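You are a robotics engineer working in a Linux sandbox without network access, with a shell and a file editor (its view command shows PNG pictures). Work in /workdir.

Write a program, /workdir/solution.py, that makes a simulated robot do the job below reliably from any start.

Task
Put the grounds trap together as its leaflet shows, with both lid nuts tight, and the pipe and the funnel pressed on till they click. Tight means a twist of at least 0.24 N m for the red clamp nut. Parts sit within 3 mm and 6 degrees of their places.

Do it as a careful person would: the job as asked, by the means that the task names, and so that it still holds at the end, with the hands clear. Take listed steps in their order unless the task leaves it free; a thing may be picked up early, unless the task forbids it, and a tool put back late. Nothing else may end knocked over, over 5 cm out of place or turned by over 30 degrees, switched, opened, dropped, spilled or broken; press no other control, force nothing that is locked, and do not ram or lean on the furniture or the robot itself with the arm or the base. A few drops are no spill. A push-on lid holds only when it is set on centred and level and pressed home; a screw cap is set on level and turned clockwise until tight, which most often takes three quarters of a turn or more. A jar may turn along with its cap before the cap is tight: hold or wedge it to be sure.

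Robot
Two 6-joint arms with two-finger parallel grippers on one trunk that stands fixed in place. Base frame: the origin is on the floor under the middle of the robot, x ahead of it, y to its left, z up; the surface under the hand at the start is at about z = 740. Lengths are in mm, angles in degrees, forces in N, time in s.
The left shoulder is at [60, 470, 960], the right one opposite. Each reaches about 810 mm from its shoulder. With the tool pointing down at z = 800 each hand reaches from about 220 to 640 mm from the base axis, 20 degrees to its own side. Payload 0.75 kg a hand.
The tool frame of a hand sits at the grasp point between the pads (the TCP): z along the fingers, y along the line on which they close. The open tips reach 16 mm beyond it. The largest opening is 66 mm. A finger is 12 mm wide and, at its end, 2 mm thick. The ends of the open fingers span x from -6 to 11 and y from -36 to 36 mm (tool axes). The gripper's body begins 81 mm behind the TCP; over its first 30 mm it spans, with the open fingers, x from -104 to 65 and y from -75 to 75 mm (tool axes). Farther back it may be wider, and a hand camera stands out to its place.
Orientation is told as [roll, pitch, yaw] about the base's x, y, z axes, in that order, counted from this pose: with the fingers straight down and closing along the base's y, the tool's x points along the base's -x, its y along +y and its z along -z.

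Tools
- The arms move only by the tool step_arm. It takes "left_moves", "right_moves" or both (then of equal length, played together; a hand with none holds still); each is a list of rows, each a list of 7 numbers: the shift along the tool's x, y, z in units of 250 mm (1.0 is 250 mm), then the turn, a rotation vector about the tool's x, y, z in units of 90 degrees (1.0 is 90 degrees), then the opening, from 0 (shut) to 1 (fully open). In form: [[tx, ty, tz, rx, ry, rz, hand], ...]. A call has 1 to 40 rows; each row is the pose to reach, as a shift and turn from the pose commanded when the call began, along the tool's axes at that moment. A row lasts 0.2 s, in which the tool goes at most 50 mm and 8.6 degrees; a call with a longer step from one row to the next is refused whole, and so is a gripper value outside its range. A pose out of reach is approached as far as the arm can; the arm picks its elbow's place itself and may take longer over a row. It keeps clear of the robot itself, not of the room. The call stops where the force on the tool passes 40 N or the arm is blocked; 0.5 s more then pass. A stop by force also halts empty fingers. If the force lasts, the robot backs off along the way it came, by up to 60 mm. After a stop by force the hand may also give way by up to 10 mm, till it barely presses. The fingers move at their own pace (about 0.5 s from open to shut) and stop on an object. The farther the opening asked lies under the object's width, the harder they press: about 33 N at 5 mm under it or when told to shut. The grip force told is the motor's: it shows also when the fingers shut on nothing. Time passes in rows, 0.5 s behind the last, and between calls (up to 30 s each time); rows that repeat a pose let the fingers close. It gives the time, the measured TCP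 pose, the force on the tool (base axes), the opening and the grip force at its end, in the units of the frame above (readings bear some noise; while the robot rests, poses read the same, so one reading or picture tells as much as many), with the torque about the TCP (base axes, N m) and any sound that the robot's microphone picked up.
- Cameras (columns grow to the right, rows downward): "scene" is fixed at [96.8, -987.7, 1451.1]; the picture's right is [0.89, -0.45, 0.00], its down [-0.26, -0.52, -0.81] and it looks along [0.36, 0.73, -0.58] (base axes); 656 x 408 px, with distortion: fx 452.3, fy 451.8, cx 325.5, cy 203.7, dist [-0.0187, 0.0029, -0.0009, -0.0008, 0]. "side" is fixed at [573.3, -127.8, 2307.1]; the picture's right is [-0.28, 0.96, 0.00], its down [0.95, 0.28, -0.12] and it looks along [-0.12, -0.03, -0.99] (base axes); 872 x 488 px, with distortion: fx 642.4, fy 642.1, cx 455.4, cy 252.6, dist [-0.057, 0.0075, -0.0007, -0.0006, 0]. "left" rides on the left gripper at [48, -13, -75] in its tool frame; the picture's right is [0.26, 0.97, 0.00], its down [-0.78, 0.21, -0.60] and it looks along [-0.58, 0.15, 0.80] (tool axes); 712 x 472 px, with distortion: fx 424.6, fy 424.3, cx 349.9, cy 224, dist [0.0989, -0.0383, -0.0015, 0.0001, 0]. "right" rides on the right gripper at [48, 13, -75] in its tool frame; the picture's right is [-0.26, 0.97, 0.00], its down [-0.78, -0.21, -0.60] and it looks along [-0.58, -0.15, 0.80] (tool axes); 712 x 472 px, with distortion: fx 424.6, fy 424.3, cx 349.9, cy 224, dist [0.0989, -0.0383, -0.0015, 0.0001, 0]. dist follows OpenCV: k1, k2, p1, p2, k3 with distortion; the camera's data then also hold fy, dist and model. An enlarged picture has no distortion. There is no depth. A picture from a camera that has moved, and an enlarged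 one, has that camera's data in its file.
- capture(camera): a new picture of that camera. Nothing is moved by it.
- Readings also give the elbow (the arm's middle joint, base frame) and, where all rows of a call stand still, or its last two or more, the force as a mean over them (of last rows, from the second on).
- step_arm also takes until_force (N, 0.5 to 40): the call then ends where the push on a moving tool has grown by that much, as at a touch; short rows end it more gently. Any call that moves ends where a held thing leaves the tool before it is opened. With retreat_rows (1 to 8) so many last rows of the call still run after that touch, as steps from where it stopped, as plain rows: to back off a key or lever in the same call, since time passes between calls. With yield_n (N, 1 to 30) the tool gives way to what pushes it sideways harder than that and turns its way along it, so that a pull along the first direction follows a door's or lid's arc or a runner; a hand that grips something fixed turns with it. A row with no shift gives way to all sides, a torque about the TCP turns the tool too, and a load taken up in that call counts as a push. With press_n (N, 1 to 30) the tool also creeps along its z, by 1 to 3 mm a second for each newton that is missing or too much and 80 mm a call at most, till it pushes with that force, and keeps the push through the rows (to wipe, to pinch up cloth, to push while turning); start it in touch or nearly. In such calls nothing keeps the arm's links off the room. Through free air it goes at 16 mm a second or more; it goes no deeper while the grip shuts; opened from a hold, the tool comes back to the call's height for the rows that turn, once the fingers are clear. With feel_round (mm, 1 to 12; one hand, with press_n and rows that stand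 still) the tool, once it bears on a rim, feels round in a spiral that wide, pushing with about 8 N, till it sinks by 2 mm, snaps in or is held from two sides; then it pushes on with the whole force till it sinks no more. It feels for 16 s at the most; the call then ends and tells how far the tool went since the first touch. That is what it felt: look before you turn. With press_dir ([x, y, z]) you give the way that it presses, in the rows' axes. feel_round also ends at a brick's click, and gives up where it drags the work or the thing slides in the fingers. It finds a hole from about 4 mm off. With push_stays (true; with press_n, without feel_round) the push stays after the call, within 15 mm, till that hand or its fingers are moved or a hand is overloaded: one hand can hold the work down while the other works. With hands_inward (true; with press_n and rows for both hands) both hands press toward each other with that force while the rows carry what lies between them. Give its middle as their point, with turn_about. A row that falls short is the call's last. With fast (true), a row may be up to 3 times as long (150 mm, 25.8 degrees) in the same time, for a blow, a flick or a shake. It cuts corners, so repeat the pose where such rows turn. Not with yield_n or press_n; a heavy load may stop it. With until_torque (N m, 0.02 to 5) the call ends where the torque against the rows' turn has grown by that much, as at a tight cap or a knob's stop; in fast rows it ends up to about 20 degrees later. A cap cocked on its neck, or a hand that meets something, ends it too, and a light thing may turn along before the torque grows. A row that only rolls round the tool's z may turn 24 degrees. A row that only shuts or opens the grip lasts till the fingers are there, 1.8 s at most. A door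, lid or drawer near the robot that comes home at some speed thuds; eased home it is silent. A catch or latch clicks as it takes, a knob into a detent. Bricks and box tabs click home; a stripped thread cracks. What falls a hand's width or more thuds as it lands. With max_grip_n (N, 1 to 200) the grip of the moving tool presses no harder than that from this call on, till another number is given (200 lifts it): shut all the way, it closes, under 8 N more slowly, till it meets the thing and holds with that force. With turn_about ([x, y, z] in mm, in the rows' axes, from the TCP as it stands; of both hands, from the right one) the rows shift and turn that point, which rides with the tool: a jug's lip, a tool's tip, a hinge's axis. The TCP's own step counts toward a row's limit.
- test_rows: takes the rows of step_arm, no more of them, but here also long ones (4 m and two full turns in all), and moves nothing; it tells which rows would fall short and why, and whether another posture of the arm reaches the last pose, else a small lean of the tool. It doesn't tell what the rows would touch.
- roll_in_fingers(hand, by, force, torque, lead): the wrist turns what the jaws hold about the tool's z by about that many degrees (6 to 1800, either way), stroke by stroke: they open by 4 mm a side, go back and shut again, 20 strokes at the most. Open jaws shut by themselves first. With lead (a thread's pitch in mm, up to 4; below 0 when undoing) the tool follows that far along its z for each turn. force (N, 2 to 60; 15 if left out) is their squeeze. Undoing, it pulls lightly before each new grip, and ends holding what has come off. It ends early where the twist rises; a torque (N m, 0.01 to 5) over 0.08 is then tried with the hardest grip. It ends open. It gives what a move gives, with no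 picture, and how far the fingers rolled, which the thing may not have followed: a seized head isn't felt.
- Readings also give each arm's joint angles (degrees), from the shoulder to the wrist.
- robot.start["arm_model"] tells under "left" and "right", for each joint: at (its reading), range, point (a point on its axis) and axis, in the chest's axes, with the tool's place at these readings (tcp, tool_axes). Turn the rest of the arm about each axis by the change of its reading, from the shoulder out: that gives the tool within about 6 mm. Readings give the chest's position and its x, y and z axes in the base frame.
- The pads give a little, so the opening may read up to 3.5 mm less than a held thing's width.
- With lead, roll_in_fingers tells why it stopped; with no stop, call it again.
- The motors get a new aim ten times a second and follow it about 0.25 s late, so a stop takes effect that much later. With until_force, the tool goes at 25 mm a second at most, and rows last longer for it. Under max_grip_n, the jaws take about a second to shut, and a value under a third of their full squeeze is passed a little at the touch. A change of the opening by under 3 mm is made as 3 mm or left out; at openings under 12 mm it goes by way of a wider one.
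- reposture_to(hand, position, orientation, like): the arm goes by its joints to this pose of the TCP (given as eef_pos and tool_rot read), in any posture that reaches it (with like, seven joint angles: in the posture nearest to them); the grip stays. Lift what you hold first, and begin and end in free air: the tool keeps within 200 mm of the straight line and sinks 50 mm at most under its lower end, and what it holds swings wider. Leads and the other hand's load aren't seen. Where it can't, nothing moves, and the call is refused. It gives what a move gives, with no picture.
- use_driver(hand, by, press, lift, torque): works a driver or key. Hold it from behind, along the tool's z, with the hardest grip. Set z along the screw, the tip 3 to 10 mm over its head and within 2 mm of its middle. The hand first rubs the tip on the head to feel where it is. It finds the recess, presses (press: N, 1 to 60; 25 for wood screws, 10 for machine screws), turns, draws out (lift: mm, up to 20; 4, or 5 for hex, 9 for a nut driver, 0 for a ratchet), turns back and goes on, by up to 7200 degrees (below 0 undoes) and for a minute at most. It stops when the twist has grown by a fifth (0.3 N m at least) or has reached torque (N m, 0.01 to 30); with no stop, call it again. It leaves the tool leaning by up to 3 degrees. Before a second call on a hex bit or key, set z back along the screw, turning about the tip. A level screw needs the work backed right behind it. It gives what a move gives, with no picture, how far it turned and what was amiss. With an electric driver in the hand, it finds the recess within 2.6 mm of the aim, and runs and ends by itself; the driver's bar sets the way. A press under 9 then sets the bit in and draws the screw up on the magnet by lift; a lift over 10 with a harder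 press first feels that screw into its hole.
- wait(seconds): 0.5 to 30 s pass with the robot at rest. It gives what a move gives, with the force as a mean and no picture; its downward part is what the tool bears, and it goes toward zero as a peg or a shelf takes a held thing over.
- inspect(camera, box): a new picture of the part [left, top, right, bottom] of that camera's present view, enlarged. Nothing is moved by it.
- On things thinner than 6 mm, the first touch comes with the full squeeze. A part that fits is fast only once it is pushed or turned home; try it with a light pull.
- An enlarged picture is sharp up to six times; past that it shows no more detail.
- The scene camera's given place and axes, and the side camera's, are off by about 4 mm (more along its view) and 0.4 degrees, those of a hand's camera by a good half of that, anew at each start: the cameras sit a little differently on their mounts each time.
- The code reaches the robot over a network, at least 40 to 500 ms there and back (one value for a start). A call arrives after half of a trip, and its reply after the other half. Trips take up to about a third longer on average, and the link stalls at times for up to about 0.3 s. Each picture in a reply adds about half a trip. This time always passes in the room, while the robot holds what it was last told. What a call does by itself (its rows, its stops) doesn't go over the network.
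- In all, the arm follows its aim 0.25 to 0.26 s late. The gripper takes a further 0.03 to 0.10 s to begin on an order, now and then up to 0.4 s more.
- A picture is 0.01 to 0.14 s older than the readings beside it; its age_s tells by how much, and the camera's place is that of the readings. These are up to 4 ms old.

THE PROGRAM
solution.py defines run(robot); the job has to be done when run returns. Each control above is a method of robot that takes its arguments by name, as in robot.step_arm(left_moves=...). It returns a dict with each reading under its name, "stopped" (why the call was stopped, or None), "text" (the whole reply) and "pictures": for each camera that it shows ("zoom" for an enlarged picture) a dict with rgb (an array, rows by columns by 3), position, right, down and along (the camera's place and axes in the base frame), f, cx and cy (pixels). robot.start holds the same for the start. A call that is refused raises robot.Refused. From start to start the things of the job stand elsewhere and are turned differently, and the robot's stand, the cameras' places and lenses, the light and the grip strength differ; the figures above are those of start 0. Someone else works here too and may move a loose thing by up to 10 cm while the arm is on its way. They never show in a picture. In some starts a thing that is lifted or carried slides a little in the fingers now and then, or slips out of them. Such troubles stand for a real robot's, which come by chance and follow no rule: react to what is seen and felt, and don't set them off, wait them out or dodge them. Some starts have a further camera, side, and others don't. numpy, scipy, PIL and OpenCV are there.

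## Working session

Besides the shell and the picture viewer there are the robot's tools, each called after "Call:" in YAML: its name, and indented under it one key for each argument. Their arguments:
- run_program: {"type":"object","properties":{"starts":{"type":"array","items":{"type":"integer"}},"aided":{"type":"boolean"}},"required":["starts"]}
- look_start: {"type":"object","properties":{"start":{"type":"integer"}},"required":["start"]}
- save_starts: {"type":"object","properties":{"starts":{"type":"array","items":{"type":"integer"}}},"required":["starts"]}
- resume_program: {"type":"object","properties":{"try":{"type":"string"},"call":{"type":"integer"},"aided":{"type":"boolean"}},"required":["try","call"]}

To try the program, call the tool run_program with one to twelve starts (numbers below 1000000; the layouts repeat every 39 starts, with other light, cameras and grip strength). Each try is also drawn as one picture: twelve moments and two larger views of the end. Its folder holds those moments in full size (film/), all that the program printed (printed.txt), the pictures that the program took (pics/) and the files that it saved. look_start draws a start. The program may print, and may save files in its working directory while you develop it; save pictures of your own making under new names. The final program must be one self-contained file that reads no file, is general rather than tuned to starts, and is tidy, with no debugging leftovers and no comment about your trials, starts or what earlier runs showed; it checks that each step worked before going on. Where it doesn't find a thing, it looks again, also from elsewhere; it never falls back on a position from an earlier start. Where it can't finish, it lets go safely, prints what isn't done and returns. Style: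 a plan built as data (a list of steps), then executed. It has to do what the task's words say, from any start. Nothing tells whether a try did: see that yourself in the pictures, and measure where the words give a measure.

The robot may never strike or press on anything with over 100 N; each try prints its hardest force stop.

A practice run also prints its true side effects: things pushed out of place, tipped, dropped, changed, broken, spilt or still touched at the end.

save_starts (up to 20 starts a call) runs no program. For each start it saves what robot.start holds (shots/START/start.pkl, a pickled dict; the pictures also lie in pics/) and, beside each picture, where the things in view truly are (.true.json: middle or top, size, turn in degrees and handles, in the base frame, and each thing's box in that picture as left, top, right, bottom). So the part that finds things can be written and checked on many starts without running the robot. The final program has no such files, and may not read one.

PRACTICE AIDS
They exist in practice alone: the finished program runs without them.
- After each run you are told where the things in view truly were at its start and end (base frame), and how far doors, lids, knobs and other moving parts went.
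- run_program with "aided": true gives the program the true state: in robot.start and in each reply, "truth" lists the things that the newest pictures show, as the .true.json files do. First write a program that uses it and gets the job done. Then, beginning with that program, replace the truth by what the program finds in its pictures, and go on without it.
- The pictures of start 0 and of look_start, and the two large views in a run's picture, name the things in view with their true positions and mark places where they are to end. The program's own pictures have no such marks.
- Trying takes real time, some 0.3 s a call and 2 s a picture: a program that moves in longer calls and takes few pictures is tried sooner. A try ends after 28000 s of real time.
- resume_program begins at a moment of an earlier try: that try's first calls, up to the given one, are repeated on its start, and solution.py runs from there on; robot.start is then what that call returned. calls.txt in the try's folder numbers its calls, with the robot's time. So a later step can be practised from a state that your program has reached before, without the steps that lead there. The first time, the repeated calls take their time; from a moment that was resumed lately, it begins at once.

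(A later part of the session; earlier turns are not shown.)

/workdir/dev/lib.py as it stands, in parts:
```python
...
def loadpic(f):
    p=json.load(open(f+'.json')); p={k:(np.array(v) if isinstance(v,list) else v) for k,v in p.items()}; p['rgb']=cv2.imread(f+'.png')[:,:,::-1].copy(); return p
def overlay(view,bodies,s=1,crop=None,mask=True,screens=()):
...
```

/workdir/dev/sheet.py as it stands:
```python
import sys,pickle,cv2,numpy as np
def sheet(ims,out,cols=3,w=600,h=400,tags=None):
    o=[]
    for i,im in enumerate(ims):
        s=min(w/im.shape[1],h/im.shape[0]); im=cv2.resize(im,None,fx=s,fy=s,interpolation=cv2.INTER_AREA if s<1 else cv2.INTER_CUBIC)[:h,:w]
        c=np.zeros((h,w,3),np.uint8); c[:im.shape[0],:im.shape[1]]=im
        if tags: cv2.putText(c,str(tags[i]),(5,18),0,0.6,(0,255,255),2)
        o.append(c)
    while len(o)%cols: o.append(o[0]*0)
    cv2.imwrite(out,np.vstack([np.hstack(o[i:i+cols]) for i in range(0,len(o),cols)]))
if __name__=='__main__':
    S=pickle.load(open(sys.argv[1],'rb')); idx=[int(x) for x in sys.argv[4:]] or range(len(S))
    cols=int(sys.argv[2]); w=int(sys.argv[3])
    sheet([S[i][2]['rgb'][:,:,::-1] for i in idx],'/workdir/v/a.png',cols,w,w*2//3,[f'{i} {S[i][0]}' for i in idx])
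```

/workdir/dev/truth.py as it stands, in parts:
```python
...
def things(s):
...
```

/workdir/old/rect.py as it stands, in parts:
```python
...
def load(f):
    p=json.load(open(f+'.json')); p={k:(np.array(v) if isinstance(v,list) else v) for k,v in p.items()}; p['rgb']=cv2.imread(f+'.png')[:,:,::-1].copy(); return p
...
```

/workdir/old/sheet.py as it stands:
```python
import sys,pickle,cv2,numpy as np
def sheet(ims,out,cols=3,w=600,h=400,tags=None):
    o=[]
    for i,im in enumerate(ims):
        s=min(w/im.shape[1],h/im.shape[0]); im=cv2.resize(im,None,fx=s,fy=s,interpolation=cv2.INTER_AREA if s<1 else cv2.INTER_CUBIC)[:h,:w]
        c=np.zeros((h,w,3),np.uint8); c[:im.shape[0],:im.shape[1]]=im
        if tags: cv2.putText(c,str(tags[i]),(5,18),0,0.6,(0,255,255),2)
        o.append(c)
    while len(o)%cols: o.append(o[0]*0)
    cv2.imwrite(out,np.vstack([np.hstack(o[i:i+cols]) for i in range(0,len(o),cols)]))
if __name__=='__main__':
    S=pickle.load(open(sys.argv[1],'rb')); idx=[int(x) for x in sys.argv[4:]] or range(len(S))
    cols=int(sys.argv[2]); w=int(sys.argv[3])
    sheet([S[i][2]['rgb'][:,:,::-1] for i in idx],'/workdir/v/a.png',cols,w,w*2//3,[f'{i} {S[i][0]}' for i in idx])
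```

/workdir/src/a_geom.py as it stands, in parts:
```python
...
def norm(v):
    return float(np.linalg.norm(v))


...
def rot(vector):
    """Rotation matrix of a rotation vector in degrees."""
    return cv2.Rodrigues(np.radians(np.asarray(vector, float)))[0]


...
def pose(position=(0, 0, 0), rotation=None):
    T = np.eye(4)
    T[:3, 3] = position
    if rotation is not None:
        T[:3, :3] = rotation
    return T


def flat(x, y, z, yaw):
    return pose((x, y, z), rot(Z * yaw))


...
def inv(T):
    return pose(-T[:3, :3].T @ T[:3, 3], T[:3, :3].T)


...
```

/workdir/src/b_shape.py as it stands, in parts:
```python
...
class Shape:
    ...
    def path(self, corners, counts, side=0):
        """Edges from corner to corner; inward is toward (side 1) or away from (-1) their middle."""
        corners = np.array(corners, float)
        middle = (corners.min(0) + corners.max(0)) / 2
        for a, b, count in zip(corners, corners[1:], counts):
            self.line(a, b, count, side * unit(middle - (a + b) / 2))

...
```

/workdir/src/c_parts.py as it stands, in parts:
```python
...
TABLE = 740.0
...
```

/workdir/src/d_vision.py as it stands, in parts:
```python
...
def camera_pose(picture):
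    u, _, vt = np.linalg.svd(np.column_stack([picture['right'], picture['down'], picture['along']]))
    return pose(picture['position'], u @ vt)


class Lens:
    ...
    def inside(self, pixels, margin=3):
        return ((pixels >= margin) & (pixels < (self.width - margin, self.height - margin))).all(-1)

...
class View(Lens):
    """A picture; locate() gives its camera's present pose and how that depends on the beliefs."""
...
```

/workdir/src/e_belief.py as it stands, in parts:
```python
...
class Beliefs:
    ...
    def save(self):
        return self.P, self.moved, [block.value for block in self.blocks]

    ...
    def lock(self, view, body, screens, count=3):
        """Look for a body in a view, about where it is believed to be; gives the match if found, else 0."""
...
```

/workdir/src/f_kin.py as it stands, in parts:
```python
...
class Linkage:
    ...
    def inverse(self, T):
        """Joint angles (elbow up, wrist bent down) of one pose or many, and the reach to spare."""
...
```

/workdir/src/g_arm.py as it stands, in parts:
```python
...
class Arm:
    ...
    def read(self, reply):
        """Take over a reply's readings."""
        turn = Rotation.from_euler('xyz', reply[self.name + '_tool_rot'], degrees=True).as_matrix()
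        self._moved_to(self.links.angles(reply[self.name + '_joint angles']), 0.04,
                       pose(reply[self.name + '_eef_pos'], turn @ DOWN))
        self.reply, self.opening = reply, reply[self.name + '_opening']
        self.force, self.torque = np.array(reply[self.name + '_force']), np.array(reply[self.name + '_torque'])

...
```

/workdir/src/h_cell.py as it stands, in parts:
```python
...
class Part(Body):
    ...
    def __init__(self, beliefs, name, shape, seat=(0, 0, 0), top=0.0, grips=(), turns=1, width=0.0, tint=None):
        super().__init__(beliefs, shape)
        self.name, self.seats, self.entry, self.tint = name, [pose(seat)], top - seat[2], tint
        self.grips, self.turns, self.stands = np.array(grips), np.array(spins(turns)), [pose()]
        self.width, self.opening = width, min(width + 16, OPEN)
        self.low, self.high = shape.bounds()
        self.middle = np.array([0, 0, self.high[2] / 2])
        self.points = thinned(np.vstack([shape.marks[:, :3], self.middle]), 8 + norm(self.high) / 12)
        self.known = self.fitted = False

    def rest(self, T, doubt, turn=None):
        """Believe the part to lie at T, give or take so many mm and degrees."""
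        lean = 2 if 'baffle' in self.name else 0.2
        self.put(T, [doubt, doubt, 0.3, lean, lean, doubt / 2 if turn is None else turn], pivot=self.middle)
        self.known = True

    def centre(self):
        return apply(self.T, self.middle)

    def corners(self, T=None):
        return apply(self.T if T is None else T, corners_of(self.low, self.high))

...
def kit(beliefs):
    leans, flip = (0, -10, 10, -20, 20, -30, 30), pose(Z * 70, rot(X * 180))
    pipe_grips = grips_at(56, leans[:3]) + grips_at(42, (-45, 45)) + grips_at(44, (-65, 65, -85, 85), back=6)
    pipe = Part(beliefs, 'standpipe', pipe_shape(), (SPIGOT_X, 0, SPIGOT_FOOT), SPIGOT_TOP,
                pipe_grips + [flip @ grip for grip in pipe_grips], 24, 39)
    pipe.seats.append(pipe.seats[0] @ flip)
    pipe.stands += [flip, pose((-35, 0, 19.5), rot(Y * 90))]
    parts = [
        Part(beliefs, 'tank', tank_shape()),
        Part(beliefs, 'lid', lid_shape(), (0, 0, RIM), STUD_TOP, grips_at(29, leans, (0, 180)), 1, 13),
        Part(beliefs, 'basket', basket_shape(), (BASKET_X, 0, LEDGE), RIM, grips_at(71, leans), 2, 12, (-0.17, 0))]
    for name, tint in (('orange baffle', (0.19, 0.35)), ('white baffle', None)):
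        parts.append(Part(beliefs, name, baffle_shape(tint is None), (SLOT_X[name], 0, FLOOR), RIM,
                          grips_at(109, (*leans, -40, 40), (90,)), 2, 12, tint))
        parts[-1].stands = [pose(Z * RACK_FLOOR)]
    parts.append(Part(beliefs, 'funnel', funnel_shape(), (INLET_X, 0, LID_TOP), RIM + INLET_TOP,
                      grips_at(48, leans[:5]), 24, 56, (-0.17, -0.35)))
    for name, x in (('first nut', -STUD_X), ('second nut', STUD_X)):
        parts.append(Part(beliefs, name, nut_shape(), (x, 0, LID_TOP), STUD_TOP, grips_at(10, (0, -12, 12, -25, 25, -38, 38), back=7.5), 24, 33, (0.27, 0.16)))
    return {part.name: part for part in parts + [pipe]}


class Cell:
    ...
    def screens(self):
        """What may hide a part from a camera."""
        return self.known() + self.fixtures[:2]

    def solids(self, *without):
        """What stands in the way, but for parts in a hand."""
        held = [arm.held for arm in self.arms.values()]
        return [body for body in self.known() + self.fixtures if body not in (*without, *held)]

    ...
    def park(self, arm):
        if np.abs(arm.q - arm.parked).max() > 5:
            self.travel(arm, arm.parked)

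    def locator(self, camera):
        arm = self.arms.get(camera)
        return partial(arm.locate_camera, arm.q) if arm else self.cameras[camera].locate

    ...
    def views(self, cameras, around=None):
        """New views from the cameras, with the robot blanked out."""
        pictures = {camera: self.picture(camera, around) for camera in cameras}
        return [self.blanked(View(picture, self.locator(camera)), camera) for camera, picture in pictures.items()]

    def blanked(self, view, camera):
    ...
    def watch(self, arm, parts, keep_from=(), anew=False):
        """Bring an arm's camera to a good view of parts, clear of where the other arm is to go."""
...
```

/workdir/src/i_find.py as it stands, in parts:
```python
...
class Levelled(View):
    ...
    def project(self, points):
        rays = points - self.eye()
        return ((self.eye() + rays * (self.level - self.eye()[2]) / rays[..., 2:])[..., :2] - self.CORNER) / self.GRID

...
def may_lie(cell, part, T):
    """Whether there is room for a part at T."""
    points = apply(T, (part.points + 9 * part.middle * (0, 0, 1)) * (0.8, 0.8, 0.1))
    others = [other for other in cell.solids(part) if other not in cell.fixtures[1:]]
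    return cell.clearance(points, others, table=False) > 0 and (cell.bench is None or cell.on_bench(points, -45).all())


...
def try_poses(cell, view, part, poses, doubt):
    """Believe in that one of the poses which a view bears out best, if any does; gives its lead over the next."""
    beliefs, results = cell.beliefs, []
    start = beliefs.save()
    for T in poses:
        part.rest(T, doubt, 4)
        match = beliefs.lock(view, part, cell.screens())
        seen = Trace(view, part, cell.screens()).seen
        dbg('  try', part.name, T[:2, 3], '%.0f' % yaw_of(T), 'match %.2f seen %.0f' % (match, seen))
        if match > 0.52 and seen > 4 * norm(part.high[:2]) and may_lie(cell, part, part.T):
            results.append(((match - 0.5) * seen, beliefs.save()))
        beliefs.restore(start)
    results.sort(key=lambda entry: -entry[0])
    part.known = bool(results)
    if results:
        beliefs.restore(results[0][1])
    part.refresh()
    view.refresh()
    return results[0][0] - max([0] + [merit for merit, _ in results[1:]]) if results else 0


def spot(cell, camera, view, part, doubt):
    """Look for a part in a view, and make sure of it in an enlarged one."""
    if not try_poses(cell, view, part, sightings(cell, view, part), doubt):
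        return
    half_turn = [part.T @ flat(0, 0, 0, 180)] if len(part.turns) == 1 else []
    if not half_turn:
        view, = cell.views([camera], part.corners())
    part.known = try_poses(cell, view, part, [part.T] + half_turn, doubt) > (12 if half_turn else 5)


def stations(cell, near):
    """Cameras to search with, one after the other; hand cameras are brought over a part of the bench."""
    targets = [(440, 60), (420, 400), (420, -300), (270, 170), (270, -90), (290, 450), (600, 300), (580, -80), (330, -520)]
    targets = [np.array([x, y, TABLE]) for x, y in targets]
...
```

```bash
cd /workdir && cat dev/hook.py dev/head.py dev/mk.sh dev/fake.py dev/fakeall.sh dev/lib.py dev/lk.py dev/lg.py dev/truth.py dev/x_hand.py; cat runs/024_start9/dbg.txt | head -120
```

```text
# ---------------- dev hooks (never part of the final program) ----------------
import pickle as _pk, time as _tm, os as _os, traceback as _tb
np.set_printoptions(precision=1, suppress=True, linewidth=220)


class Spy:
    def __init__(s, robot, calls=0):
        s._r, s.start, s.Refused, s.calls, s.log, s.truth, s.pics = robot, robot.start, robot.Refused, calls, [], {}, 0
        s.note(robot.start)

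    def note(s, reply):
        seen = {}
        for t in reply.get('truth') or []:
            seen[t['name']] = seen.get(t['name'], 0) + 1
            s.truth[t['name'], seen[t['name']]] = t

    def __getattr__(s, name):
        if name.startswith('_'):

        def call(**kw):
            reply = getattr(s._r, name)(**kw)
            s.calls += 1
            s.pics += name in ('capture', 'inspect')
            s.note(reply)
            s.log.append((s.calls, name, kw, {k: v for k, v in reply.items() if k != 'pictures'}))
            return reply
        return call

    def __getstate__(s):
        return {'calls': s.calls, 'truth': s.truth, 'pics': s.pics}

    def __setstate__(s, d):
        s.__dict__.update(d)


_learn, _fric = Friction.learn, []
def _learn_spy(self, loads, way, error):
    _fric.append((id(self), loads, way, error, self.offset(loads, way)))
    _learn(self, loads, way, error)
Friction.learn = _learn_spy

_observe, CELL = Beliefs.observe, [None]
def _overlay(view, bodies, screens):
    im = view.rgb[:, :, ::-1].copy()
    cs, _ = cv2.findContours(1 - view.free, cv2.RETR_LIST, cv2.CHAIN_APPROX_NONE)
    cv2.drawContours(im, cs, -1, (255, 0, 255), 1)
    for b in bodies:
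        t = Trace(view, b, screens)
        if len(t.points):
            t.search(1.2)
            for p, n, q in zip(t.pixels, t.normals, t.odds(0.25)[1].max(1)):
                d = np.array([-n[1], n[0]]) * 2
                cv2.line(im, tuple(np.rint((p - d) * 16).astype(int)), tuple(np.rint((p + d) * 16).astype(int)), (0, 200, 0) if q > 0.3 else (0, 0, 255), 1, cv2.LINE_AA, 4)
    return im


def _observe_spy(self, views, bodies, screens):
    cell = CELL[0]
    n = cell.robot.calls
    _os.makedirs('look', exist_ok=True)
    slim = []
    for v in views:
        c = object.__new__(View); c.__dict__.update({k: x for k, x in v.__dict__.items() if k not in ('tones', '_slopes')}); slim.append(c)
    _pk.dump((cell, slim, bodies, screens), open(f'look/{n:03d}.pkl', 'wb'))
    before = [b.locate()[0] for b in bodies]
    seen = {(v, b): Trace(v, b, screens).seen for v in views for b in bodies}
    t0 = _tm.process_time()
    m = _observe(self, views, bodies, screens)
    text = []
    for b, T in zip(bodies, before):
        g = gap(T, b.T)
        text.append('%s %s d%.1f/%.1f' % (b.name[:6], ','.join('%.2f(%d)' % (m.get((v, b), 0), seen[v, b]) for v in views), norm(g[0]), norm(g[1])))
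    dbg('look %.1fs' % (_tm.process_time() - t0), ' | '.join(text))
    cv2.imwrite(f'look/{n:03d}.jpg', np.hstack([cv2.resize(_overlay(v, bodies, screens), (712, 472)) for v in views]), [1, 92])
    return m
Beliefs.observe = _observe_spy


def dbg(*a):
    with open('dbg.txt', 'a') as f:
        print('[%d]' % CELL[0].robot.calls, *a, file=f)


def checkpoint(cell, tag):
    _pk.dump(cell, open(f'cp_{cell.robot.calls:03d}.pkl', 'wb'))
    dbg('== checkpoint', tag, 't=%.0f' % max(a.reply['time'] for a in cell.arms.values()), 'pics', cell.robot.pics)


def restore(robot, path):
    cell = _pk.load(open(path, 'rb'))
    old = cell.robot
    spy = Spy(robot, old.calls); spy.truth, spy.pics = old.truth, old.pics
    cell.robot = spy
    for a in cell.arms.values():
        a.robot = spy
    CELL[0] = cell
    for a in cell.arms.values():
        d = np.array(robot.start[a.name + '_eef_pos']) - a.reply[a.name + '_eef_pos'], robot.start[a.name + '_opening'] - a.opening
        dbg('restored', a.name, *d)
        assert norm(d[0]) < 8 and abs(d[1]) < 3, 'replay diverged'
        a.read(robot.start)
    return cell


def finish_log():
    _pk.dump((CELL[0].robot.log, _fric), open('log.pkl', 'wb'))


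NAMES = {'grounds trap tank': 'tank', 'strainer basket': 'basket', 'trap lid': 'lid', 'white standpipe': 'standpipe', 'blue inlet funnel': 'funnel',
         'white baffle': 'white baffle', 'orange baffle': 'orange baffle', 'red clamp nut': 'nut'}


def tru(cell, part):
    """Truth of a part in the tank's true frame (aided runs only)."""
    tr = cell.robot.truth
    tank = next((t for t in tr.values() if t['name'] == 'grounds trap tank'), None)
    out = []
    for t in tr.values():
        if tank and NAMES.get(t['name']) and part.name.endswith(NAMES[t['name']]):
            p = apply(inv(flat(*tank['centre'][:2], TABLE, tank['yaw'])), t['centre'])
            out.append('TRUE %s yaw %.1f tilt %.1f' % (p, wrap(t['yaw'] - tank['yaw']), t.get('tilt', -1)))
    return ' '.join(out)


def txt(arm):
    return [l[:200] for l in arm.reply['text'].split('\n') if not l.startswith(('left_', 'right_', 'chest', 'time', 'stops so', 'left joints', 'right joints'))]


_cell_init, _run = Cell.__init__, run
def _cell_spy(self, robot):
    CELL[0] = self
    _cell_init(self, robot)
Cell.__init__ = _cell_spy

_carry_out = carry_out
def carry_out(cell, *a):
    checkpoint(cell, 'step %s' % (a,))
    return _carry_out(cell, *a)


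def guarded(f, *a):
    try:
        f(*a)
    except SystemExit:
        pass
    except BaseException:
        dbg(_tb.format_exc()); print(_tb.format_exc()[-600:])
    finally:
        c = CELL[0]
        dbg('END', 't=%.0f' % max(a.reply['time'] for a in c.arms.values()), 'pics', c.robot.pics, 'cpu %.0f' % _tm.process_time())
        finish_log()


def run(robot):
    guarded(_run, Spy(robot))
import sys as _sys, types as _types
__name__ = 'sol'
_m = _sys.modules['sol'] = _types.ModuleType('sol')
def _get(n, _g=globals()):
    if n in _g: return _g[n]
    raise AttributeError(n)
_m.__getattr__ = _get
#!/bin/bash
# usage: mk.sh            -> final solution.py
#        mk.sh extra.py.. -> dev build with hooks
cd /workdir
if [ $# -eq 0 ]; then cat src/*.py > solution.py; else cat dev/head.py src/*.py dev/hook.py "$@" > solution.py; fi
python3 -c "import ast;ast.parse(open('solution.py').read())"
# kinematic fake: planning only.  fake.py 0 1 2 ... (v = verbose)
import sys,traceback
exec(open('/workdir/dev/lib.py').read())
VERB='v' in sys.argv
LOG=[]
def dbg(*a):
    LOG.append(a)
    if VERB: print('   ',*a)
class R: pass
def world(s):
    r=R(); r.start=pickle.load(open(f'/workdir/shots/{s}/start.pkl','rb')); cell=Cell(r); th=things(s)
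    for k,n in dict(tank='tank',white='white baffle',orange='orange baffle',basket='basket',lid='lid',pipe='standpipe',nut0='first nut',nut1='second nut',funnel='funnel').items():
        p,t=cell.parts[n],th[k]; x,y,z=t['centre']
        if k=='pipe' and t['tilt']>45: p.rest(flat(x,y,TABLE+19.5,t['yaw']+90)@pose(-35*X,rot(Y*90)),1,1)
        else: p.rest(flat(x,y,TABLE,t['yaw'])@p.stands[0],1,1)
    o,w=cell.parts['orange baffle'],cell.parts['white baffle']; ac=o.centre()-w.centre()
    cell.set_bench(flat(*w.T[:2,3],TABLE,np.degrees(np.arctan2(-ac[0],ac[1]))))
    for a in cell.arms.values(): a.q=a.parked.astype(float).copy(); a.in_step=True; a.friction.terms*=0
    return cell
N=dict(calls=0,pics=0,take=0,slide=0,worst=99,where='')
def follow(self,path,free=True,forces=None,**o):
    N['calls']+=1+len(path)//40
    if free:
        c=min(CELL.arm_clearance(self,q) for q in path[::2])
        if c<N['worst']: N['worst']=c; N['where']=traceback.extract_stack()[-3].name
    self.q=np.array(path[-1]); return None
def grip(self,op):
    N['calls']+=1; self.asked=self.opening=float(op)
    if op==0:
        t=self.tool()[:3,3]; p=min(CELL.known(),key=lambda p:min(norm((p.T@g)[:3,3]-t) for g in p.grips) if len(p.grips) else 20); self.opening=p.width-1
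def feel(self,goal,step,force):
    self.follow(self.path_to(goal,step),free=False); return False
def look(self,cams,parts,around=None):
    N['pics']+=len(cams); self.known(); return set(parts)
Arm.follow,Arm.grip,Arm.feel,Cell.look=follow,grip,feel,look
Arm.resync=Arm.ease=lambda s:None
Arm.push=lambda s,*a:True
def lower(arm,at):
    arm.follow(arm.path_to(at(0),5),free=False); return 0
_take,_slide=take,slide
def take(cell,part,onward):
    N['take']+=1; return _take(cell,part,onward)
def slide(*a):
    N['slide']+=1; return _slide(*a)
WAY=[]
_clear=clear_way
def clear_way(cell,way):
    WAY[:]=list(way); return _clear(cell,way)
def screw_on(cell,part):
    arm,at=seat_part(cell,part,3); release(cell,arm,cell.tank); draw_back(arm); part.fitted=True
def plot(cell,tag):
    im=np.full((640,1500,3),255,np.uint8); f=lambda p:np.rint(np.c_[(800-p[:,1]),(760-p[:,0])]).astype(np.int32)
    for b in cell.fixtures: cv2.polylines(im,[f(apply(b.T,corners_of(b.low,b.high)[[0,2,6,4]]))],True,(128,128,128),2)
    cv2.polylines(im,[f(apply(cell.bench,corners_of((*BENCH[0],0),(*BENCH[1],0))[[0,2,6,4]]))],True,(0,128,128),2)
    for p in cell.known():
        for u in f(apply(p.T,p.points)): cv2.circle(im,tuple(u),3,(0,0,200) if 'nut' in p.name else (200,0,0) if p.name=='funnel' else (0,0,0),-1)
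    for T in WAY[::3]+WAY[-1:]: cv2.polylines(im,[f(apply(T,corners_of((-140,-85,0),(140,85,0))[[0,2,6,4]]))],True,(0,180,0),2)
    cv2.putText(im,tag,(10,50),0,1.8,(0,0,255),3); return cv2.resize(im,None,fx=.3,fy=.3,interpolation=cv2.INTER_AREA)
if _name=='__main__':
  ims=[]
  for s in [int(a) for a in sys.argv[1:] if a.isdigit()]:
    CELL=cell=world(s); N.update(calls=0,pics=0,take=0,slide=0,worst=99); t0=time.process_time(); LOG.clear(); res='ok'; ims.append(plot(cell,str(s)))
    try:
        for row in PLAN[3:]:
            if VERB: print(row[0],'%.0fs'%(time.process_time()-t0))
            globals()[row[1].__name__](cell,*[cell.parts[row[2]]] if row[2] else [])
            if row[1].__name__=='bring_tank': ims.append(plot(cell,str(s))); tk=N['take']
    except Trouble as e:
        res='FAIL %s: %s'%(row[0],e)
        if VERB: traceback.print_exc()
        if len(ims)%2: ims.append(plot(cell,str(s))); tk=-1
    print(s,res,'calls %d pics %d takes %d (clear %d) slides %d arms %.0f %s cpu %.0f'%(N['calls'],N['pics'],N['take'],tk,N['slide'],N['worst'],N['where'],time.process_time()-t0),cell.tank.T[:2,3].round(),round(yaw_of(cell.tank.T)),'maxcost %.0f'%max([float(l[-1].split()[1]) for l in LOG if l[0]=='grasp']+[0]),flush=True)
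  cv2.imwrite(f'/workdir/v/plan{s}.png',ims[-1])
#!/bin/bash
cd /workdir; export OMP_NUM_THREADS=1 OPENBLAS_NUM_THREADS=1
L=${@:-$(seq 0 38)}
echo $L | xargs -n1 -P2 python3 dev/fake.py 2>&1 | sort -n
import glob,pickle,json,sys,time
_name=__name__
for _f in ['/workdir/dev/head.py']+sorted(glob.glob('/workdir/src/*.py')):
    exec(compile(open(_f).read(),_f,'exec'),globals())
_src=open('/workdir/dev/hook.py').read(); exec(_src[_src.index('class Spy'):_src.index('_learn, _fric')],globals())
dbg=lambda *a:print(*a)
checkpoint=lambda *a:None
tru=txt=lambda *a:''
sys.path.insert(0,'/workdir/dev')
from sheet import sheet
from truth import things
np.set_printoptions(precision=2,suppress=True,linewidth=190)
def loadpic(f):
    p=json.load(open(f+'.json')); p={k:(np.array(v) if isinstance(v,list) else v) for k,v in p.items()}; p['rgb']=cv2.imread(f+'.png')[:,:,::-1].copy(); return p
def overlay(view,bodies,s=1,crop=None,mask=True,screens=()):
    im=view.rgb[:,:,::-1].copy()
    if mask:
        cs,_=cv2.findContours(1-view.free,cv2.RETR_LIST,cv2.CHAIN_APPROX_NONE); cv2.drawContours(im,cs,-1,(255,0,255),1)
    x0,y0=0,0
    if crop: x0,y0,x1,y1=crop; im=im[y0:y1,x0:x1]
    im=cv2.resize(im,None,fx=s,fy=s,interpolation=cv2.INTER_CUBIC)
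    for b in bodies:
        t=Trace(view,b,[*bodies,*screens])
        if len(t.points)<1: continue
        t.search(1.2); m=t.odds(0.25)[1].max(1)
        for p,n,q in zip(t.pixels,t.normals,m):
            c=((p-(x0,y0)+.5)*s-.5); d=np.array([-n[1],n[0]])*2
            cv2.line(im,tuple(np.rint((c-d)*16).astype(int)),tuple(np.rint((c+d)*16).astype(int)),(0,200,0) if q>0.3 else (0,0,255),1,cv2.LINE_AA,4)
    return im

def loadlook(run,n):
    cell,views,bodies,screens=pickle.load(open(glob.glob(f'/workdir/runs/{run}*/look/{n:03d}.pkl')[0],'rb'))
    out=[]
    for v in views:
        w=View(dict(rgb=v.rgb,f=v.f[0],fy=v.f[1],cx=v.middle[0],cy=v.middle[1],dist=v.dist),v.locate); w.free=v.free; out.append(w)
    return cell,out,bodies,screens
import sys,glob,cv2,numpy as np
# lk.py RUN n1 n2 ... : sheet of look overlays
run=sys.argv[1]; ims=[]
for n in sys.argv[2:]:
    im=cv2.imread(glob.glob(f'/workdir/runs/{run}*/look/{int(n):03d}.jpg')[0])
    for k in range(im.shape[1]//712):
        c=im[:,712*k:712*k+712].copy(); cv2.putText(c,n,(5,20),0,0.7,(0,255,255),2); ims.append(c)
cols=2 if len(ims)>1 else 1
if len(ims)>4: cols=3; ims=[cv2.resize(i,(534,354),interpolation=cv2.INTER_AREA) for i in ims]
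while len(ims)%cols: ims.append(ims[0]*0)
cv2.imwrite('/workdir/v/a.png',np.vstack([np.hstack(ims[i:i+cols]) for i in range(0,len(ims),cols)]))
import sys,glob,pickle,numpy as np
np.set_printoptions(precision=1,suppress=True,linewidth=200)
log,_=pickle.load(open(glob.glob(f'/workdir/runs/{sys.argv[1]}*/log.pkl')[0],'rb')); a,b=int(sys.argv[2]),int(sys.argv[3])
for n,name,kw,r in log:
    if a<=n<=b:
        h='left' if 'left_moves' in kw or kw.get('hand')=='left' else 'right'
        if 'left_eef_pos' not in r: print(n,name,kw); continue
        rows=kw.get(h+'_moves',[]); o={k:v for k,v in kw.items() if 'moves' not in k and k not in('like','hand','position','orientation')}
        print(n,name[:7],h[0],len(rows),o or '','t',r['time'],r[h+'_eef_pos'],r[h+'_tool_rot'],'F',r[h+'_force'],'op',r[h+'_opening'],r[h+'_grasp_force'],[l[:150] for l in r['text'].split('\n') if not l.startswith(('left_','right_','chest','time','stops so','left joints','right joints'))] or '')
import pickle,json,numpy as np
def things(s):
    th={}
    for c in ['scene','side','left','right']:
        try: t=json.load(open(f'/workdir/shots/{s}/pics/000_{c}.true.json'))
        except Exception: continue
        for x in t['things']:
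            th[(x['name'],tuple(x['centre']))]=x
    out={}
    short={'grounds trap tank':'tank','white baffle':'white','orange baffle':'orange','strainer basket':'basket','trap lid':'lid','white standpipe':'pipe','red clamp nut':'nut','blue inlet funnel':'funnel'}
    for (n,c),x in th.items():
        k=short.get(n,n)
        if k=='nut': k='nut0' if 'nut0' not in out else 'nut1'
        out[k]=x
    return out

def exp(robot):
    cell = Cell(robot)
    find_tank(cell); calibrate(cell)
    L, R = cell.arms['left'], cell.arms['right']
    cell.park(L); cell.park(R)
    k = 0
    for yaw, op in ((0, 66), (45, 66), (90, 66), (135, 66), (180, 66), (-135, 66), (-90, 30), (0, 30)):
        T = pose((300, 130, 1000), rot(Z * yaw) @ DOWN)
        q, spare = L.joints_for(T)
        if spare < 0: continue
        cell.travel(L, q); L.grip(op)
        if k == 0:
            target = apply(T, (0, 0, -70))
            options = [q for q in cell.vantages(R, target, (300, 350, 400), (5, 12, 20)) if cell.arm_clearance(R, q) > 40]
            cell.travel(R, max(options, key=lambda q: R.locate_camera(q)[0][1, 2]))
        v, = cell.views(['right'], apply(L.tool(), corners_of((-110, -110, -170), (110, 110, 20))))
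        _pk.dump((v.rgb, v.f, v.middle, v.dist, v.T, L.tool(), L.opening), open(f'hand{k}.pkl', 'wb')); k += 1
def run(robot):
    guarded(exp, Spy(robot))
[0] == checkpoint step (<function find_tank at 0x7f8d1b1b2fc0>, None) t=0 pics 0
[6]   try tank [456.  84.] 84 match 0.65 seen 2685
[6]   try tank [462. 114.] -97 match 0.40 seen 2813
[6]   try tank [468. 150.] -90 match 0.00 seen 3201
[6]   try tank [450.  72.] -86 match 0.00 seen 2858
[6]   try tank [460.9  85.6] 83 match 0.65 seen 2684
[6]   try tank [460.9  85.6] -97 match 0.40 seen 2822
[6] == checkpoint step (<function calibrate at 0x7f8d1b1b3060>, None) t=25 pics 1
[9] look 0.4s tank 0.68(2669) d3.0/0.5
[12] look 0.3s tank 0.61(2433) d3.2/0.1
[15] look 0.3s tank 0.58(2347) d0.9/0.1
[20] look 0.4s tank 0.67(2284) d1.9/0.1
[23] look 0.4s tank 0.61(2854) d1.7/0.2
[26] look 0.3s tank 0.61(3023) d0.5/0.1
[26] == checkpoint step (<function find_parts at 0x7f8d1b1b3100>, None) t=125 pics 7
[30]   try lid [252.  18.] -97 match 0.00 seen 932
[30]   try lid [252.  66.] -97 match 0.00 seen 1539
[30]   try lid [528. 330.] -9 match 0.00 seen 1208
[30]   try lid [288. 108.] 80 match 0.00 seen 1021
[30]   try first nut [308.1 -52.3] 0 match 0.66 seen 210
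[31]   try first nut [309.7 -52.7] 0 match 0.55 seen 201
[31]   try standpipe [471. 268.] 0 match 0.48 seen 176
[31]   try standpipe [572. 233.] -90 match 0.00 seen 37
[31]   try standpipe [332. -24.] 0 match 0.00 seen 254
[31]   try standpipe [691.1  -6.2] -105 match 0.43 seen 442
[33]   try lid [510. 342.] 4 match 0.00 seen 1785
[33]   try lid [486. 378.] 4 match 0.00 seen 1814
[33]   try lid [330. 486.] 135 match 0.00 seen 1385
[33]   try lid [528. 342.] 0 match 0.00 seen 1804
[33]   try basket [337.  470.1] 136 match 0.71 seen 1195
[33]   try basket [397.  452.1] 30 match 0.00 seen 1327
[33]   try basket [349.  506.1] 45 match 0.41 seen 1132
[33]   try basket [403.  488.1] 105 match 0.00 seen 1341
[34]   try basket [340.3 471.7] 131 match 0.69 seen 1191
[34]   try orange baffle [472.4 364.6] 86 match 0.70 seen 472
[34]   try orange baffle [478.4 316.6] 78 match 0.00 seen 605
[34]   try orange baffle [508.4 388.6] 26 match 0.00 seen 520
[34]   try orange baffle [478.4 382.6] 17 match 0.00 seen 490
[35]   try orange baffle [468.4 354.7] 91 match 0.77 seen 461
[36]   try white baffle [469.3 299.3] 91 match 0.67 seen 681
[36]   try white baffle [467.8 411.2] 91 match 0.00 seen 377
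[36]   try standpipe [392.7 457.3] 135 match 0.00 seen 197
[36]   try standpipe [349.5 366.3] -120 match 0.51 seen 368
[36]   try standpipe [349.3 441.3] 45 match 0.00 seen 142
[36]   try standpipe [397.5 463.7] 120 match 0.00 seen 248
[39]   try lid [ 384. -324.] 88 match 0.88 seen 1794
[39]   try lid [ 330. -264.] 179 match 0.00 seen 1971
[39]   try lid [ 384. -234.] 91 match 0.00 seen 1357
[39]   try lid [ 558. -336.] -93 match 0.00 seen 1810
[39]   try lid [ 384.4 -322.2] 86 match 0.88 seen 1794
[39]   try lid [ 384.4 -322.2] -94 match 0.64 seen 1813
[39]   try standpipe [ 650.2 -207.1] 15 match 0.00 seen 518
[39]   try standpipe [ 692.9 -182.2] -75 match 0.58 seen 226
[39]   try standpipe [ 664.2 -207.1] 15 match 0.00 seen 489
[39]   try standpipe [ 289. -474.] 0 match 0.00 seen 326
[40]   try standpipe [ 705.6 -177.9] 75 match 0.53 seen 215
[43]   try funnel [258.6 224.9] 0 match 0.88 seen 338
[44]   try funnel [258.6 225.5] 0 match 0.97 seen 337
[44]   try second nut [285.4 107.8] 0 match 0.67 seen 180
[45]   try second nut [284.9 104.1] -0 match 0.63 seen 177
[45] == checkpoint step (<function bring_tank at 0x7f8d1b1b2f20>, None) t=206 pics 18
[45] chart [455.5  89.7] 83 stay 90.7 best 58.3 goal [335.5  69.7] 63 (array([337.1,  80.2]), '66')
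[45] cannot clear standpipe False
[48] look 0.3s funnel 0.96(367) d0.5/0.0
[52] grasp funnel left 0 11 miss [-0.2  0.3  1.2 -0.  -0.   0.1] open 55.0 cost 4.1
[56] put down True [ 0.1  0.6  0.1 -0.3 -0.1 -0.1] F [ 0.4 -0.9  3.9]
[60] cannot clear standpipe False
[63] look 0.3s first  0.65(164) d0.2/0.0
[67] grasp first nut right 0 12 miss [-0.  -0.1  0.6  0.1 -0.2 -0.1] open 31.9 cost 7.9
[72] put down True [ 0.4  0.5  0.1  0.   0.  -0.1] F [1.1 0.6 3.4]
[76] cannot clear standpipe False
[78] look 0.3s second 0.64(166) d0.4/0.0
[82] grasp second nut left 0 14 miss [-0.   0.8  0.3 -0.2  0.2 -0. ] open 32.8 cost 7.0
[87] put down True [-1.3  1.1  0.3  0.2  0.4  0.1] F [1.  0.2 3.1]
[91] cannot clear standpipe False
[94] look 0.2s tank 0.59(851) d0.2/0.1
[99] slid left [-75.  84. 112.] [-0.3  0.9  0. ] 28 miss [-8.5  1.5 -6.4  1.1  0.6 -2.1] F [13.8 -0.6  0.2] 3.5
[105] look 0.5s tank 0.65(2946) d7.3/5.2
[105] chart [328.7  75.3] 61 stay 45.9 best 45.9 goal [328.7  95.3] 61 None
[105] == checkpoint step (<function press_on at 0x7f8d1b1b3600>, 'standpipe') t=378 pics 23
[105] TROUBLE no place to set the standpipe down
[105] TROUBLE no place to set the standpipe down
[105] TROUBLE no place to set the standpipe down
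[105] TROUBLE no place to set the standpipe down
[105] TROUBLE no place to set the standpipe down
[105] TROUBLE no place to set the standpipe down
[105] END t=378 pics 23 cpu 78
```

```bash
cd /workdir && ls runs/024_start9 runs/024_start9/pics | head -70; python3 - <<'E'
import sys; sys.path.insert(0,'dev')
from truth import things
for s in range(39):
    t=things(s); p=t['pipe']; print(s,[round(v) for v in p['centre']],round(p['yaw']),p.get('tilt'),end=' | ')
E
```

```text
runs/024_start9:
calls.txt
cp_000.pkl
cp_006.pkl
cp_026.pkl
cp_045.pkl
cp_105.pkl
dbg.txt
film
film.png
log.pkl
look
pics
printed.txt
solution.py

runs/024_start9/pics:
000_left.json
000_left.png
000_right.json
000_right.png
000_scene.json
000_scene.png
000_side.json
000_side.png
009_left.json
009_left.png
014_left.json
014_left.png
018_left.json
018_left.png
022_left.json
022_left.png
029_right.json
029_right.png
033_right.json
033_right.png
038_right.json
038_right.png
044_left.json
044_left.png
045_zoom.json
045_zoom.png
048_left.json
048_left.png
049_zoom.json
049_zoom.png
051_zoom.json
051_zoom.png
052_zoom.json
052_zoom.png
056_right.json
056_right.png
057_zoom.json
057_zoom.png
062_left.json
062_left.png
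063_zoom.json
063_zoom.png
064_zoom.json
064_zoom.png
068_left.json
068_left.png
086_right.json
086_right.png
103_left.json
103_left.png
121_left.json
121_left.png
133_left.json
0 [379, 152, 759] 41 90 | 1 [284, 67, 759] -78 90 | 2 [254, 65, 759] 101 90 | 3 [334, 261, 759] -83 90 | 4 [238, 177, 759] -5 90 | 5 [362, -150, 759] -151 90 | 6 [400, 133, 759] 57 90 | 7 [324, 327, 759] -41 90 | 8 [238, 162, 759] -19 90 | 9 [336, 333, 759] 157 90 | 10 [280, 247, 759] 62 90 | 11 [318, 578, 759] -148 90 | 12 [289, 111, 759] 121 90 | 13 [332, 100, 759] 6 90 | 14 [313, 470, 759] -147 90 | 15 [301, 376, 759] -157 90 | 16 [367, 40, 759] 48 90 | 17 [338, 216, 759] -167 90 | 18 [321, 276, 759] 34 90 | 19 [311, -107, 759] -107 90 | 20 [323, 443, 759] -102 90 | 21 [320, 375, 759] -159 90 | 22 [235, 18, 759] -124 90 | 23 [261, 307, 759] -47 90 | 24 [298, 159, 759] -77 90 | 25 [264, 496, 759] 111 90 | 26 [683, 278, 759] 35 90 | 27 [353, 370, 759] 150 90 | 28 [342, 322, 759] -117 90 | 29 [310, 218, 759] -157 90 | 30 [290, 311, 759] -14 90 | 31 [235, 127, 759] -117 90 | 32 [287, 339, 759] 4 90 | 33 [261, -145, 759] 125 90 | 34 [236, 338, 759] 150 90 | 35 [277, 350, 759] -123 90 | 36 [316, 142, 759] 41 90 | 37 [324, 357, 759] -61 90 | 38 [333, 179, 759] -143 90 | 
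```

View /workdir/shots/9/pics/000_side.png

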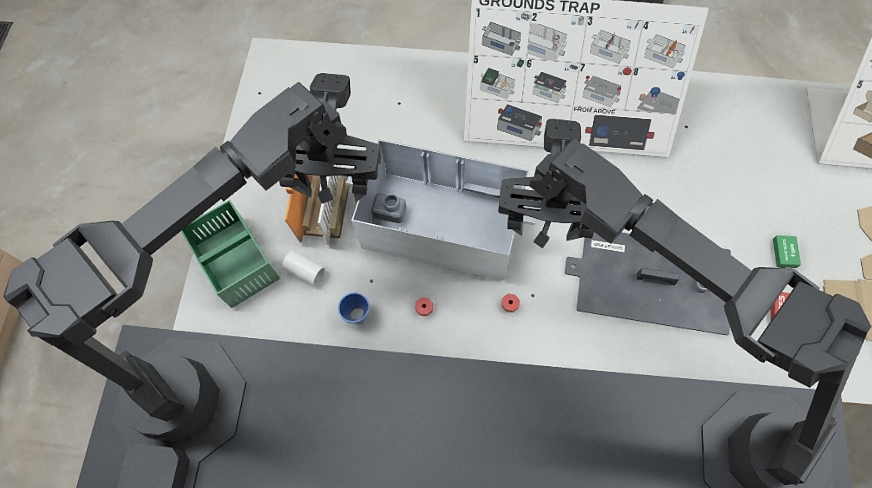

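View /workdir/runs/024_start9/pics/048_left.png

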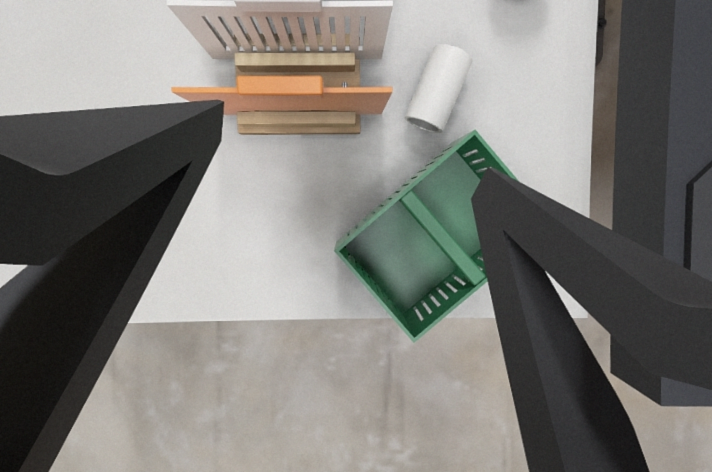

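```bash
cd /workdir && cat > /tmp/t1.py <<'E'
exec(open('/workdir/dev/lib.py').read())
cell=pickle.load(open('runs/024_start9/cp_045.pkl','rb'))
pipe=cell.parts['standpipe']
ims=[]
for f in ['048_left','062_left','044_left']:
    p=loadpic('runs/024_start9/pics/'+f)
    arm=cell.arms['left']
    arm.q=arm.links.inverse(camera_pose(p)@inv(arm.told_mount))[0]
    v=cell.blanked(View(p,cell.locator('left')),'left')
    pipe.rest(flat(336,333,TABLE+19.5,157+90)@pose(-35*X,rot(Y*90)),5,4)
    m=cell.beliefs.lock(v,pipe,cell.screens())
    c=v.project(pipe.centre()).astype(int); print(m,c,pipe.centre(),v.grain)
    if v.inside(c,60): ims.append(overlay(v,[pipe],4,(c[0]-60,c[1]-60,c[0]+60,c[1]+60)))
cv2.imwrite('v/a.png',np.hstack(ims))
E
python3 /tmp/t1.py
```

```text
0.5078292528013827 [437  89] [334.18 335.38 759.37] 0.005775901023298502
0.6013021289302911 [380 344] [333.13 337.05 759.43] 0.006571573205292225
0.6804035351085483 [471 460] [333.58 335.9  759.49] 0.006396468263119459
```

View /workdir/v/a.png

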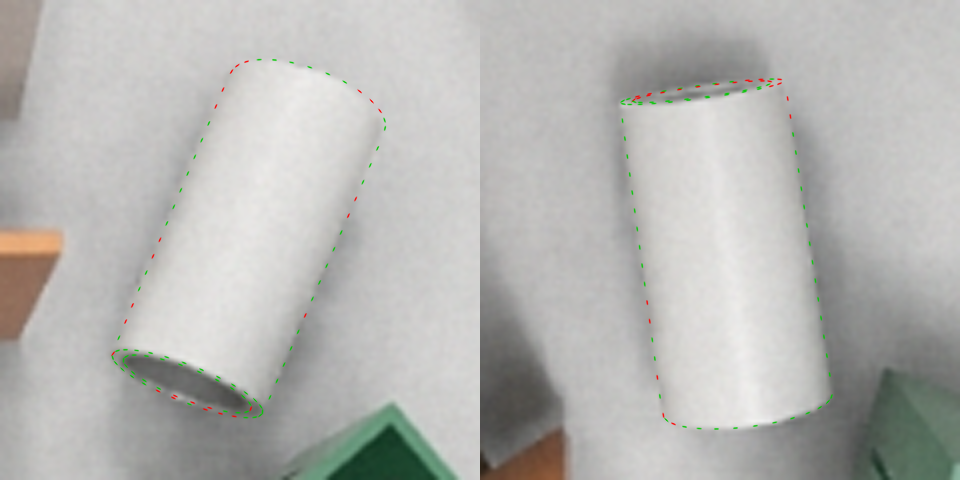

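```bash
cd /workdir && python3 - <<'E'
import re
p='src/i_find.py'; s=open(p).read()
s=s.replace('''    others = [other for other in cell.solids(part) if other not in cell.fixtures[1:]]
''','''    others = [other for other in cell.solids(part) if other not in cell.fixtures[1:3]]
''')
s=s.replace('''        if match > 0.52 and seen > 4 * norm(part.high[:2]) and may_lie(cell, part, part.T):
            results.append(((match - 0.5) * seen, beliefs.save()))''','''        if match > part.sure and seen > 4 * norm(part.high[:2]) and may_lie(cell, part, part.T):
            results.append(((match - part.sure + 0.02) * seen, beliefs.save()))''')
s=s.replace('''    """Look for a part in a view, and make sure of it in an enlarged one."""''','''    """Look for a part in a view, and make sure of it in an enlarged one; of a white part, from elsewhere."""''')
s=s.replace('''    if not half_turn:
        view, = cell.views([camera], part.corners())
''','''    if not half_turn:
        if part.tint is None:
            arm = min(cell.arms.values(), key=lambda arm: norm(arm.links.shoulder - part.centre()))
            cell.park(arm.other)
            cell.watch(arm, [part], anew=True)
            camera = arm.name
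        view, = cell.views([camera], part.corners())
''')
open(p,'w').write(s)
p='src/h_cell.py'; s=open(p).read()
s=s.replace('''        self.known = self.fitted = False
''','''        self.known, self.fitted, self.sure = False, False, 0.52
''')
s=s.replace('''    pipe.seats.append(pipe.seats[0] @ flip)
''','''    pipe.seats.append(pipe.seats[0] @ flip)
    pipe.sure = 0.45
''')
open(p,'w').write(s)
E
dev/mk.sh /dev/null
```

```text
(no output)
```

Call:
run_program:
  starts: [9]
  aided: true

```text
start 9: the program ran to its end; ended at 1004 s after 355 calls; force stops 0; side effects: none; picture: runs/025_start9/film.png
truly, at the start (base frame, mm): grounds trap tank middle [456.0, 85.0, 813.0], turned 82.0 degrees; white baffle middle [470.0, 297.0, 811.0], turned -90.0 degrees; orange baffle middle [470.0, 353.0, 811.0], turned -90.0 degrees; strainer basket middle [343.0, 469.0, 780.0], turned 130.0 degrees; trap lid middle [381.0, -326.0, 758.0], turned 86.0 degrees; white standpipe middle [336.0, 333.0, 759.0], turned 157.0 degrees; red clamp nut middle [285.0, 101.0, 748.0], turned 2.0 degrees; red clamp nut middle [307.0, -56.0, 748.0], turned -138.0 degrees; blue inlet funnel middle [260.0, 222.0, 765.0], turned 15.0 degrees; trap leaflet middle [746.0, -148.0, 873.0], turned -90.0 degrees
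truly, at the end (base frame, mm): grounds trap tank middle [338.0, 81.0, 813.0], turned 56.0 degrees; white baffle middle [331.0, 67.0, 806.0], turned -124.0 degrees; orange baffle middle [366.0, 122.0, 807.0], turned -124.0 degrees; strainer basket middle [292.0, 15.0, 820.0], turned 56.0 degrees; trap lid middle [338.0, 82.0, 888.0], turned 56.0 degrees; white standpipe middle [393.0, 163.0, 819.0], turned -48.0 degrees; red clamp nut middle [277.0, 306.0, 748.0], turned -118.0 degrees; red clamp nut middle [272.0, -140.0, 748.0], turned 12.0 degrees; blue inlet funnel middle [260.0, 222.0, 765.0], turned 15.0 degrees
truly, parts that move: brown mailer left inner wall turns from 90 (shut) to 0 (open) degrees: 0 at the start, 0 to 0 on the way, 0 at the end; brown mailer left wall top turns from 90 (shut) to 0 (open) degrees: 0 at the start, 0 to 0 on the way, 0 at the end; brown mailer left outer wall turns from 90 (shut) to 0 (open) degrees: -0 at the start, -0 to -0 on the way, -0 at the end; brown mailer left back ear turns from 90 (shut) to 0 (open) degrees: 0 at the start, 0 to 0 on the way, 0 at the end
the standpipe did not click
the first nut cannot be brought into a good grip
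the first nut cannot be brought into a good grip
the first nut cannot be brought into a good grip
the first nut cannot be brought into a good grip
the first nut cannot be brought into a good grip
the first nut cannot be brought into a good grip
Not done: tighten the first nut; tighten the second nut; press the funnel on
```

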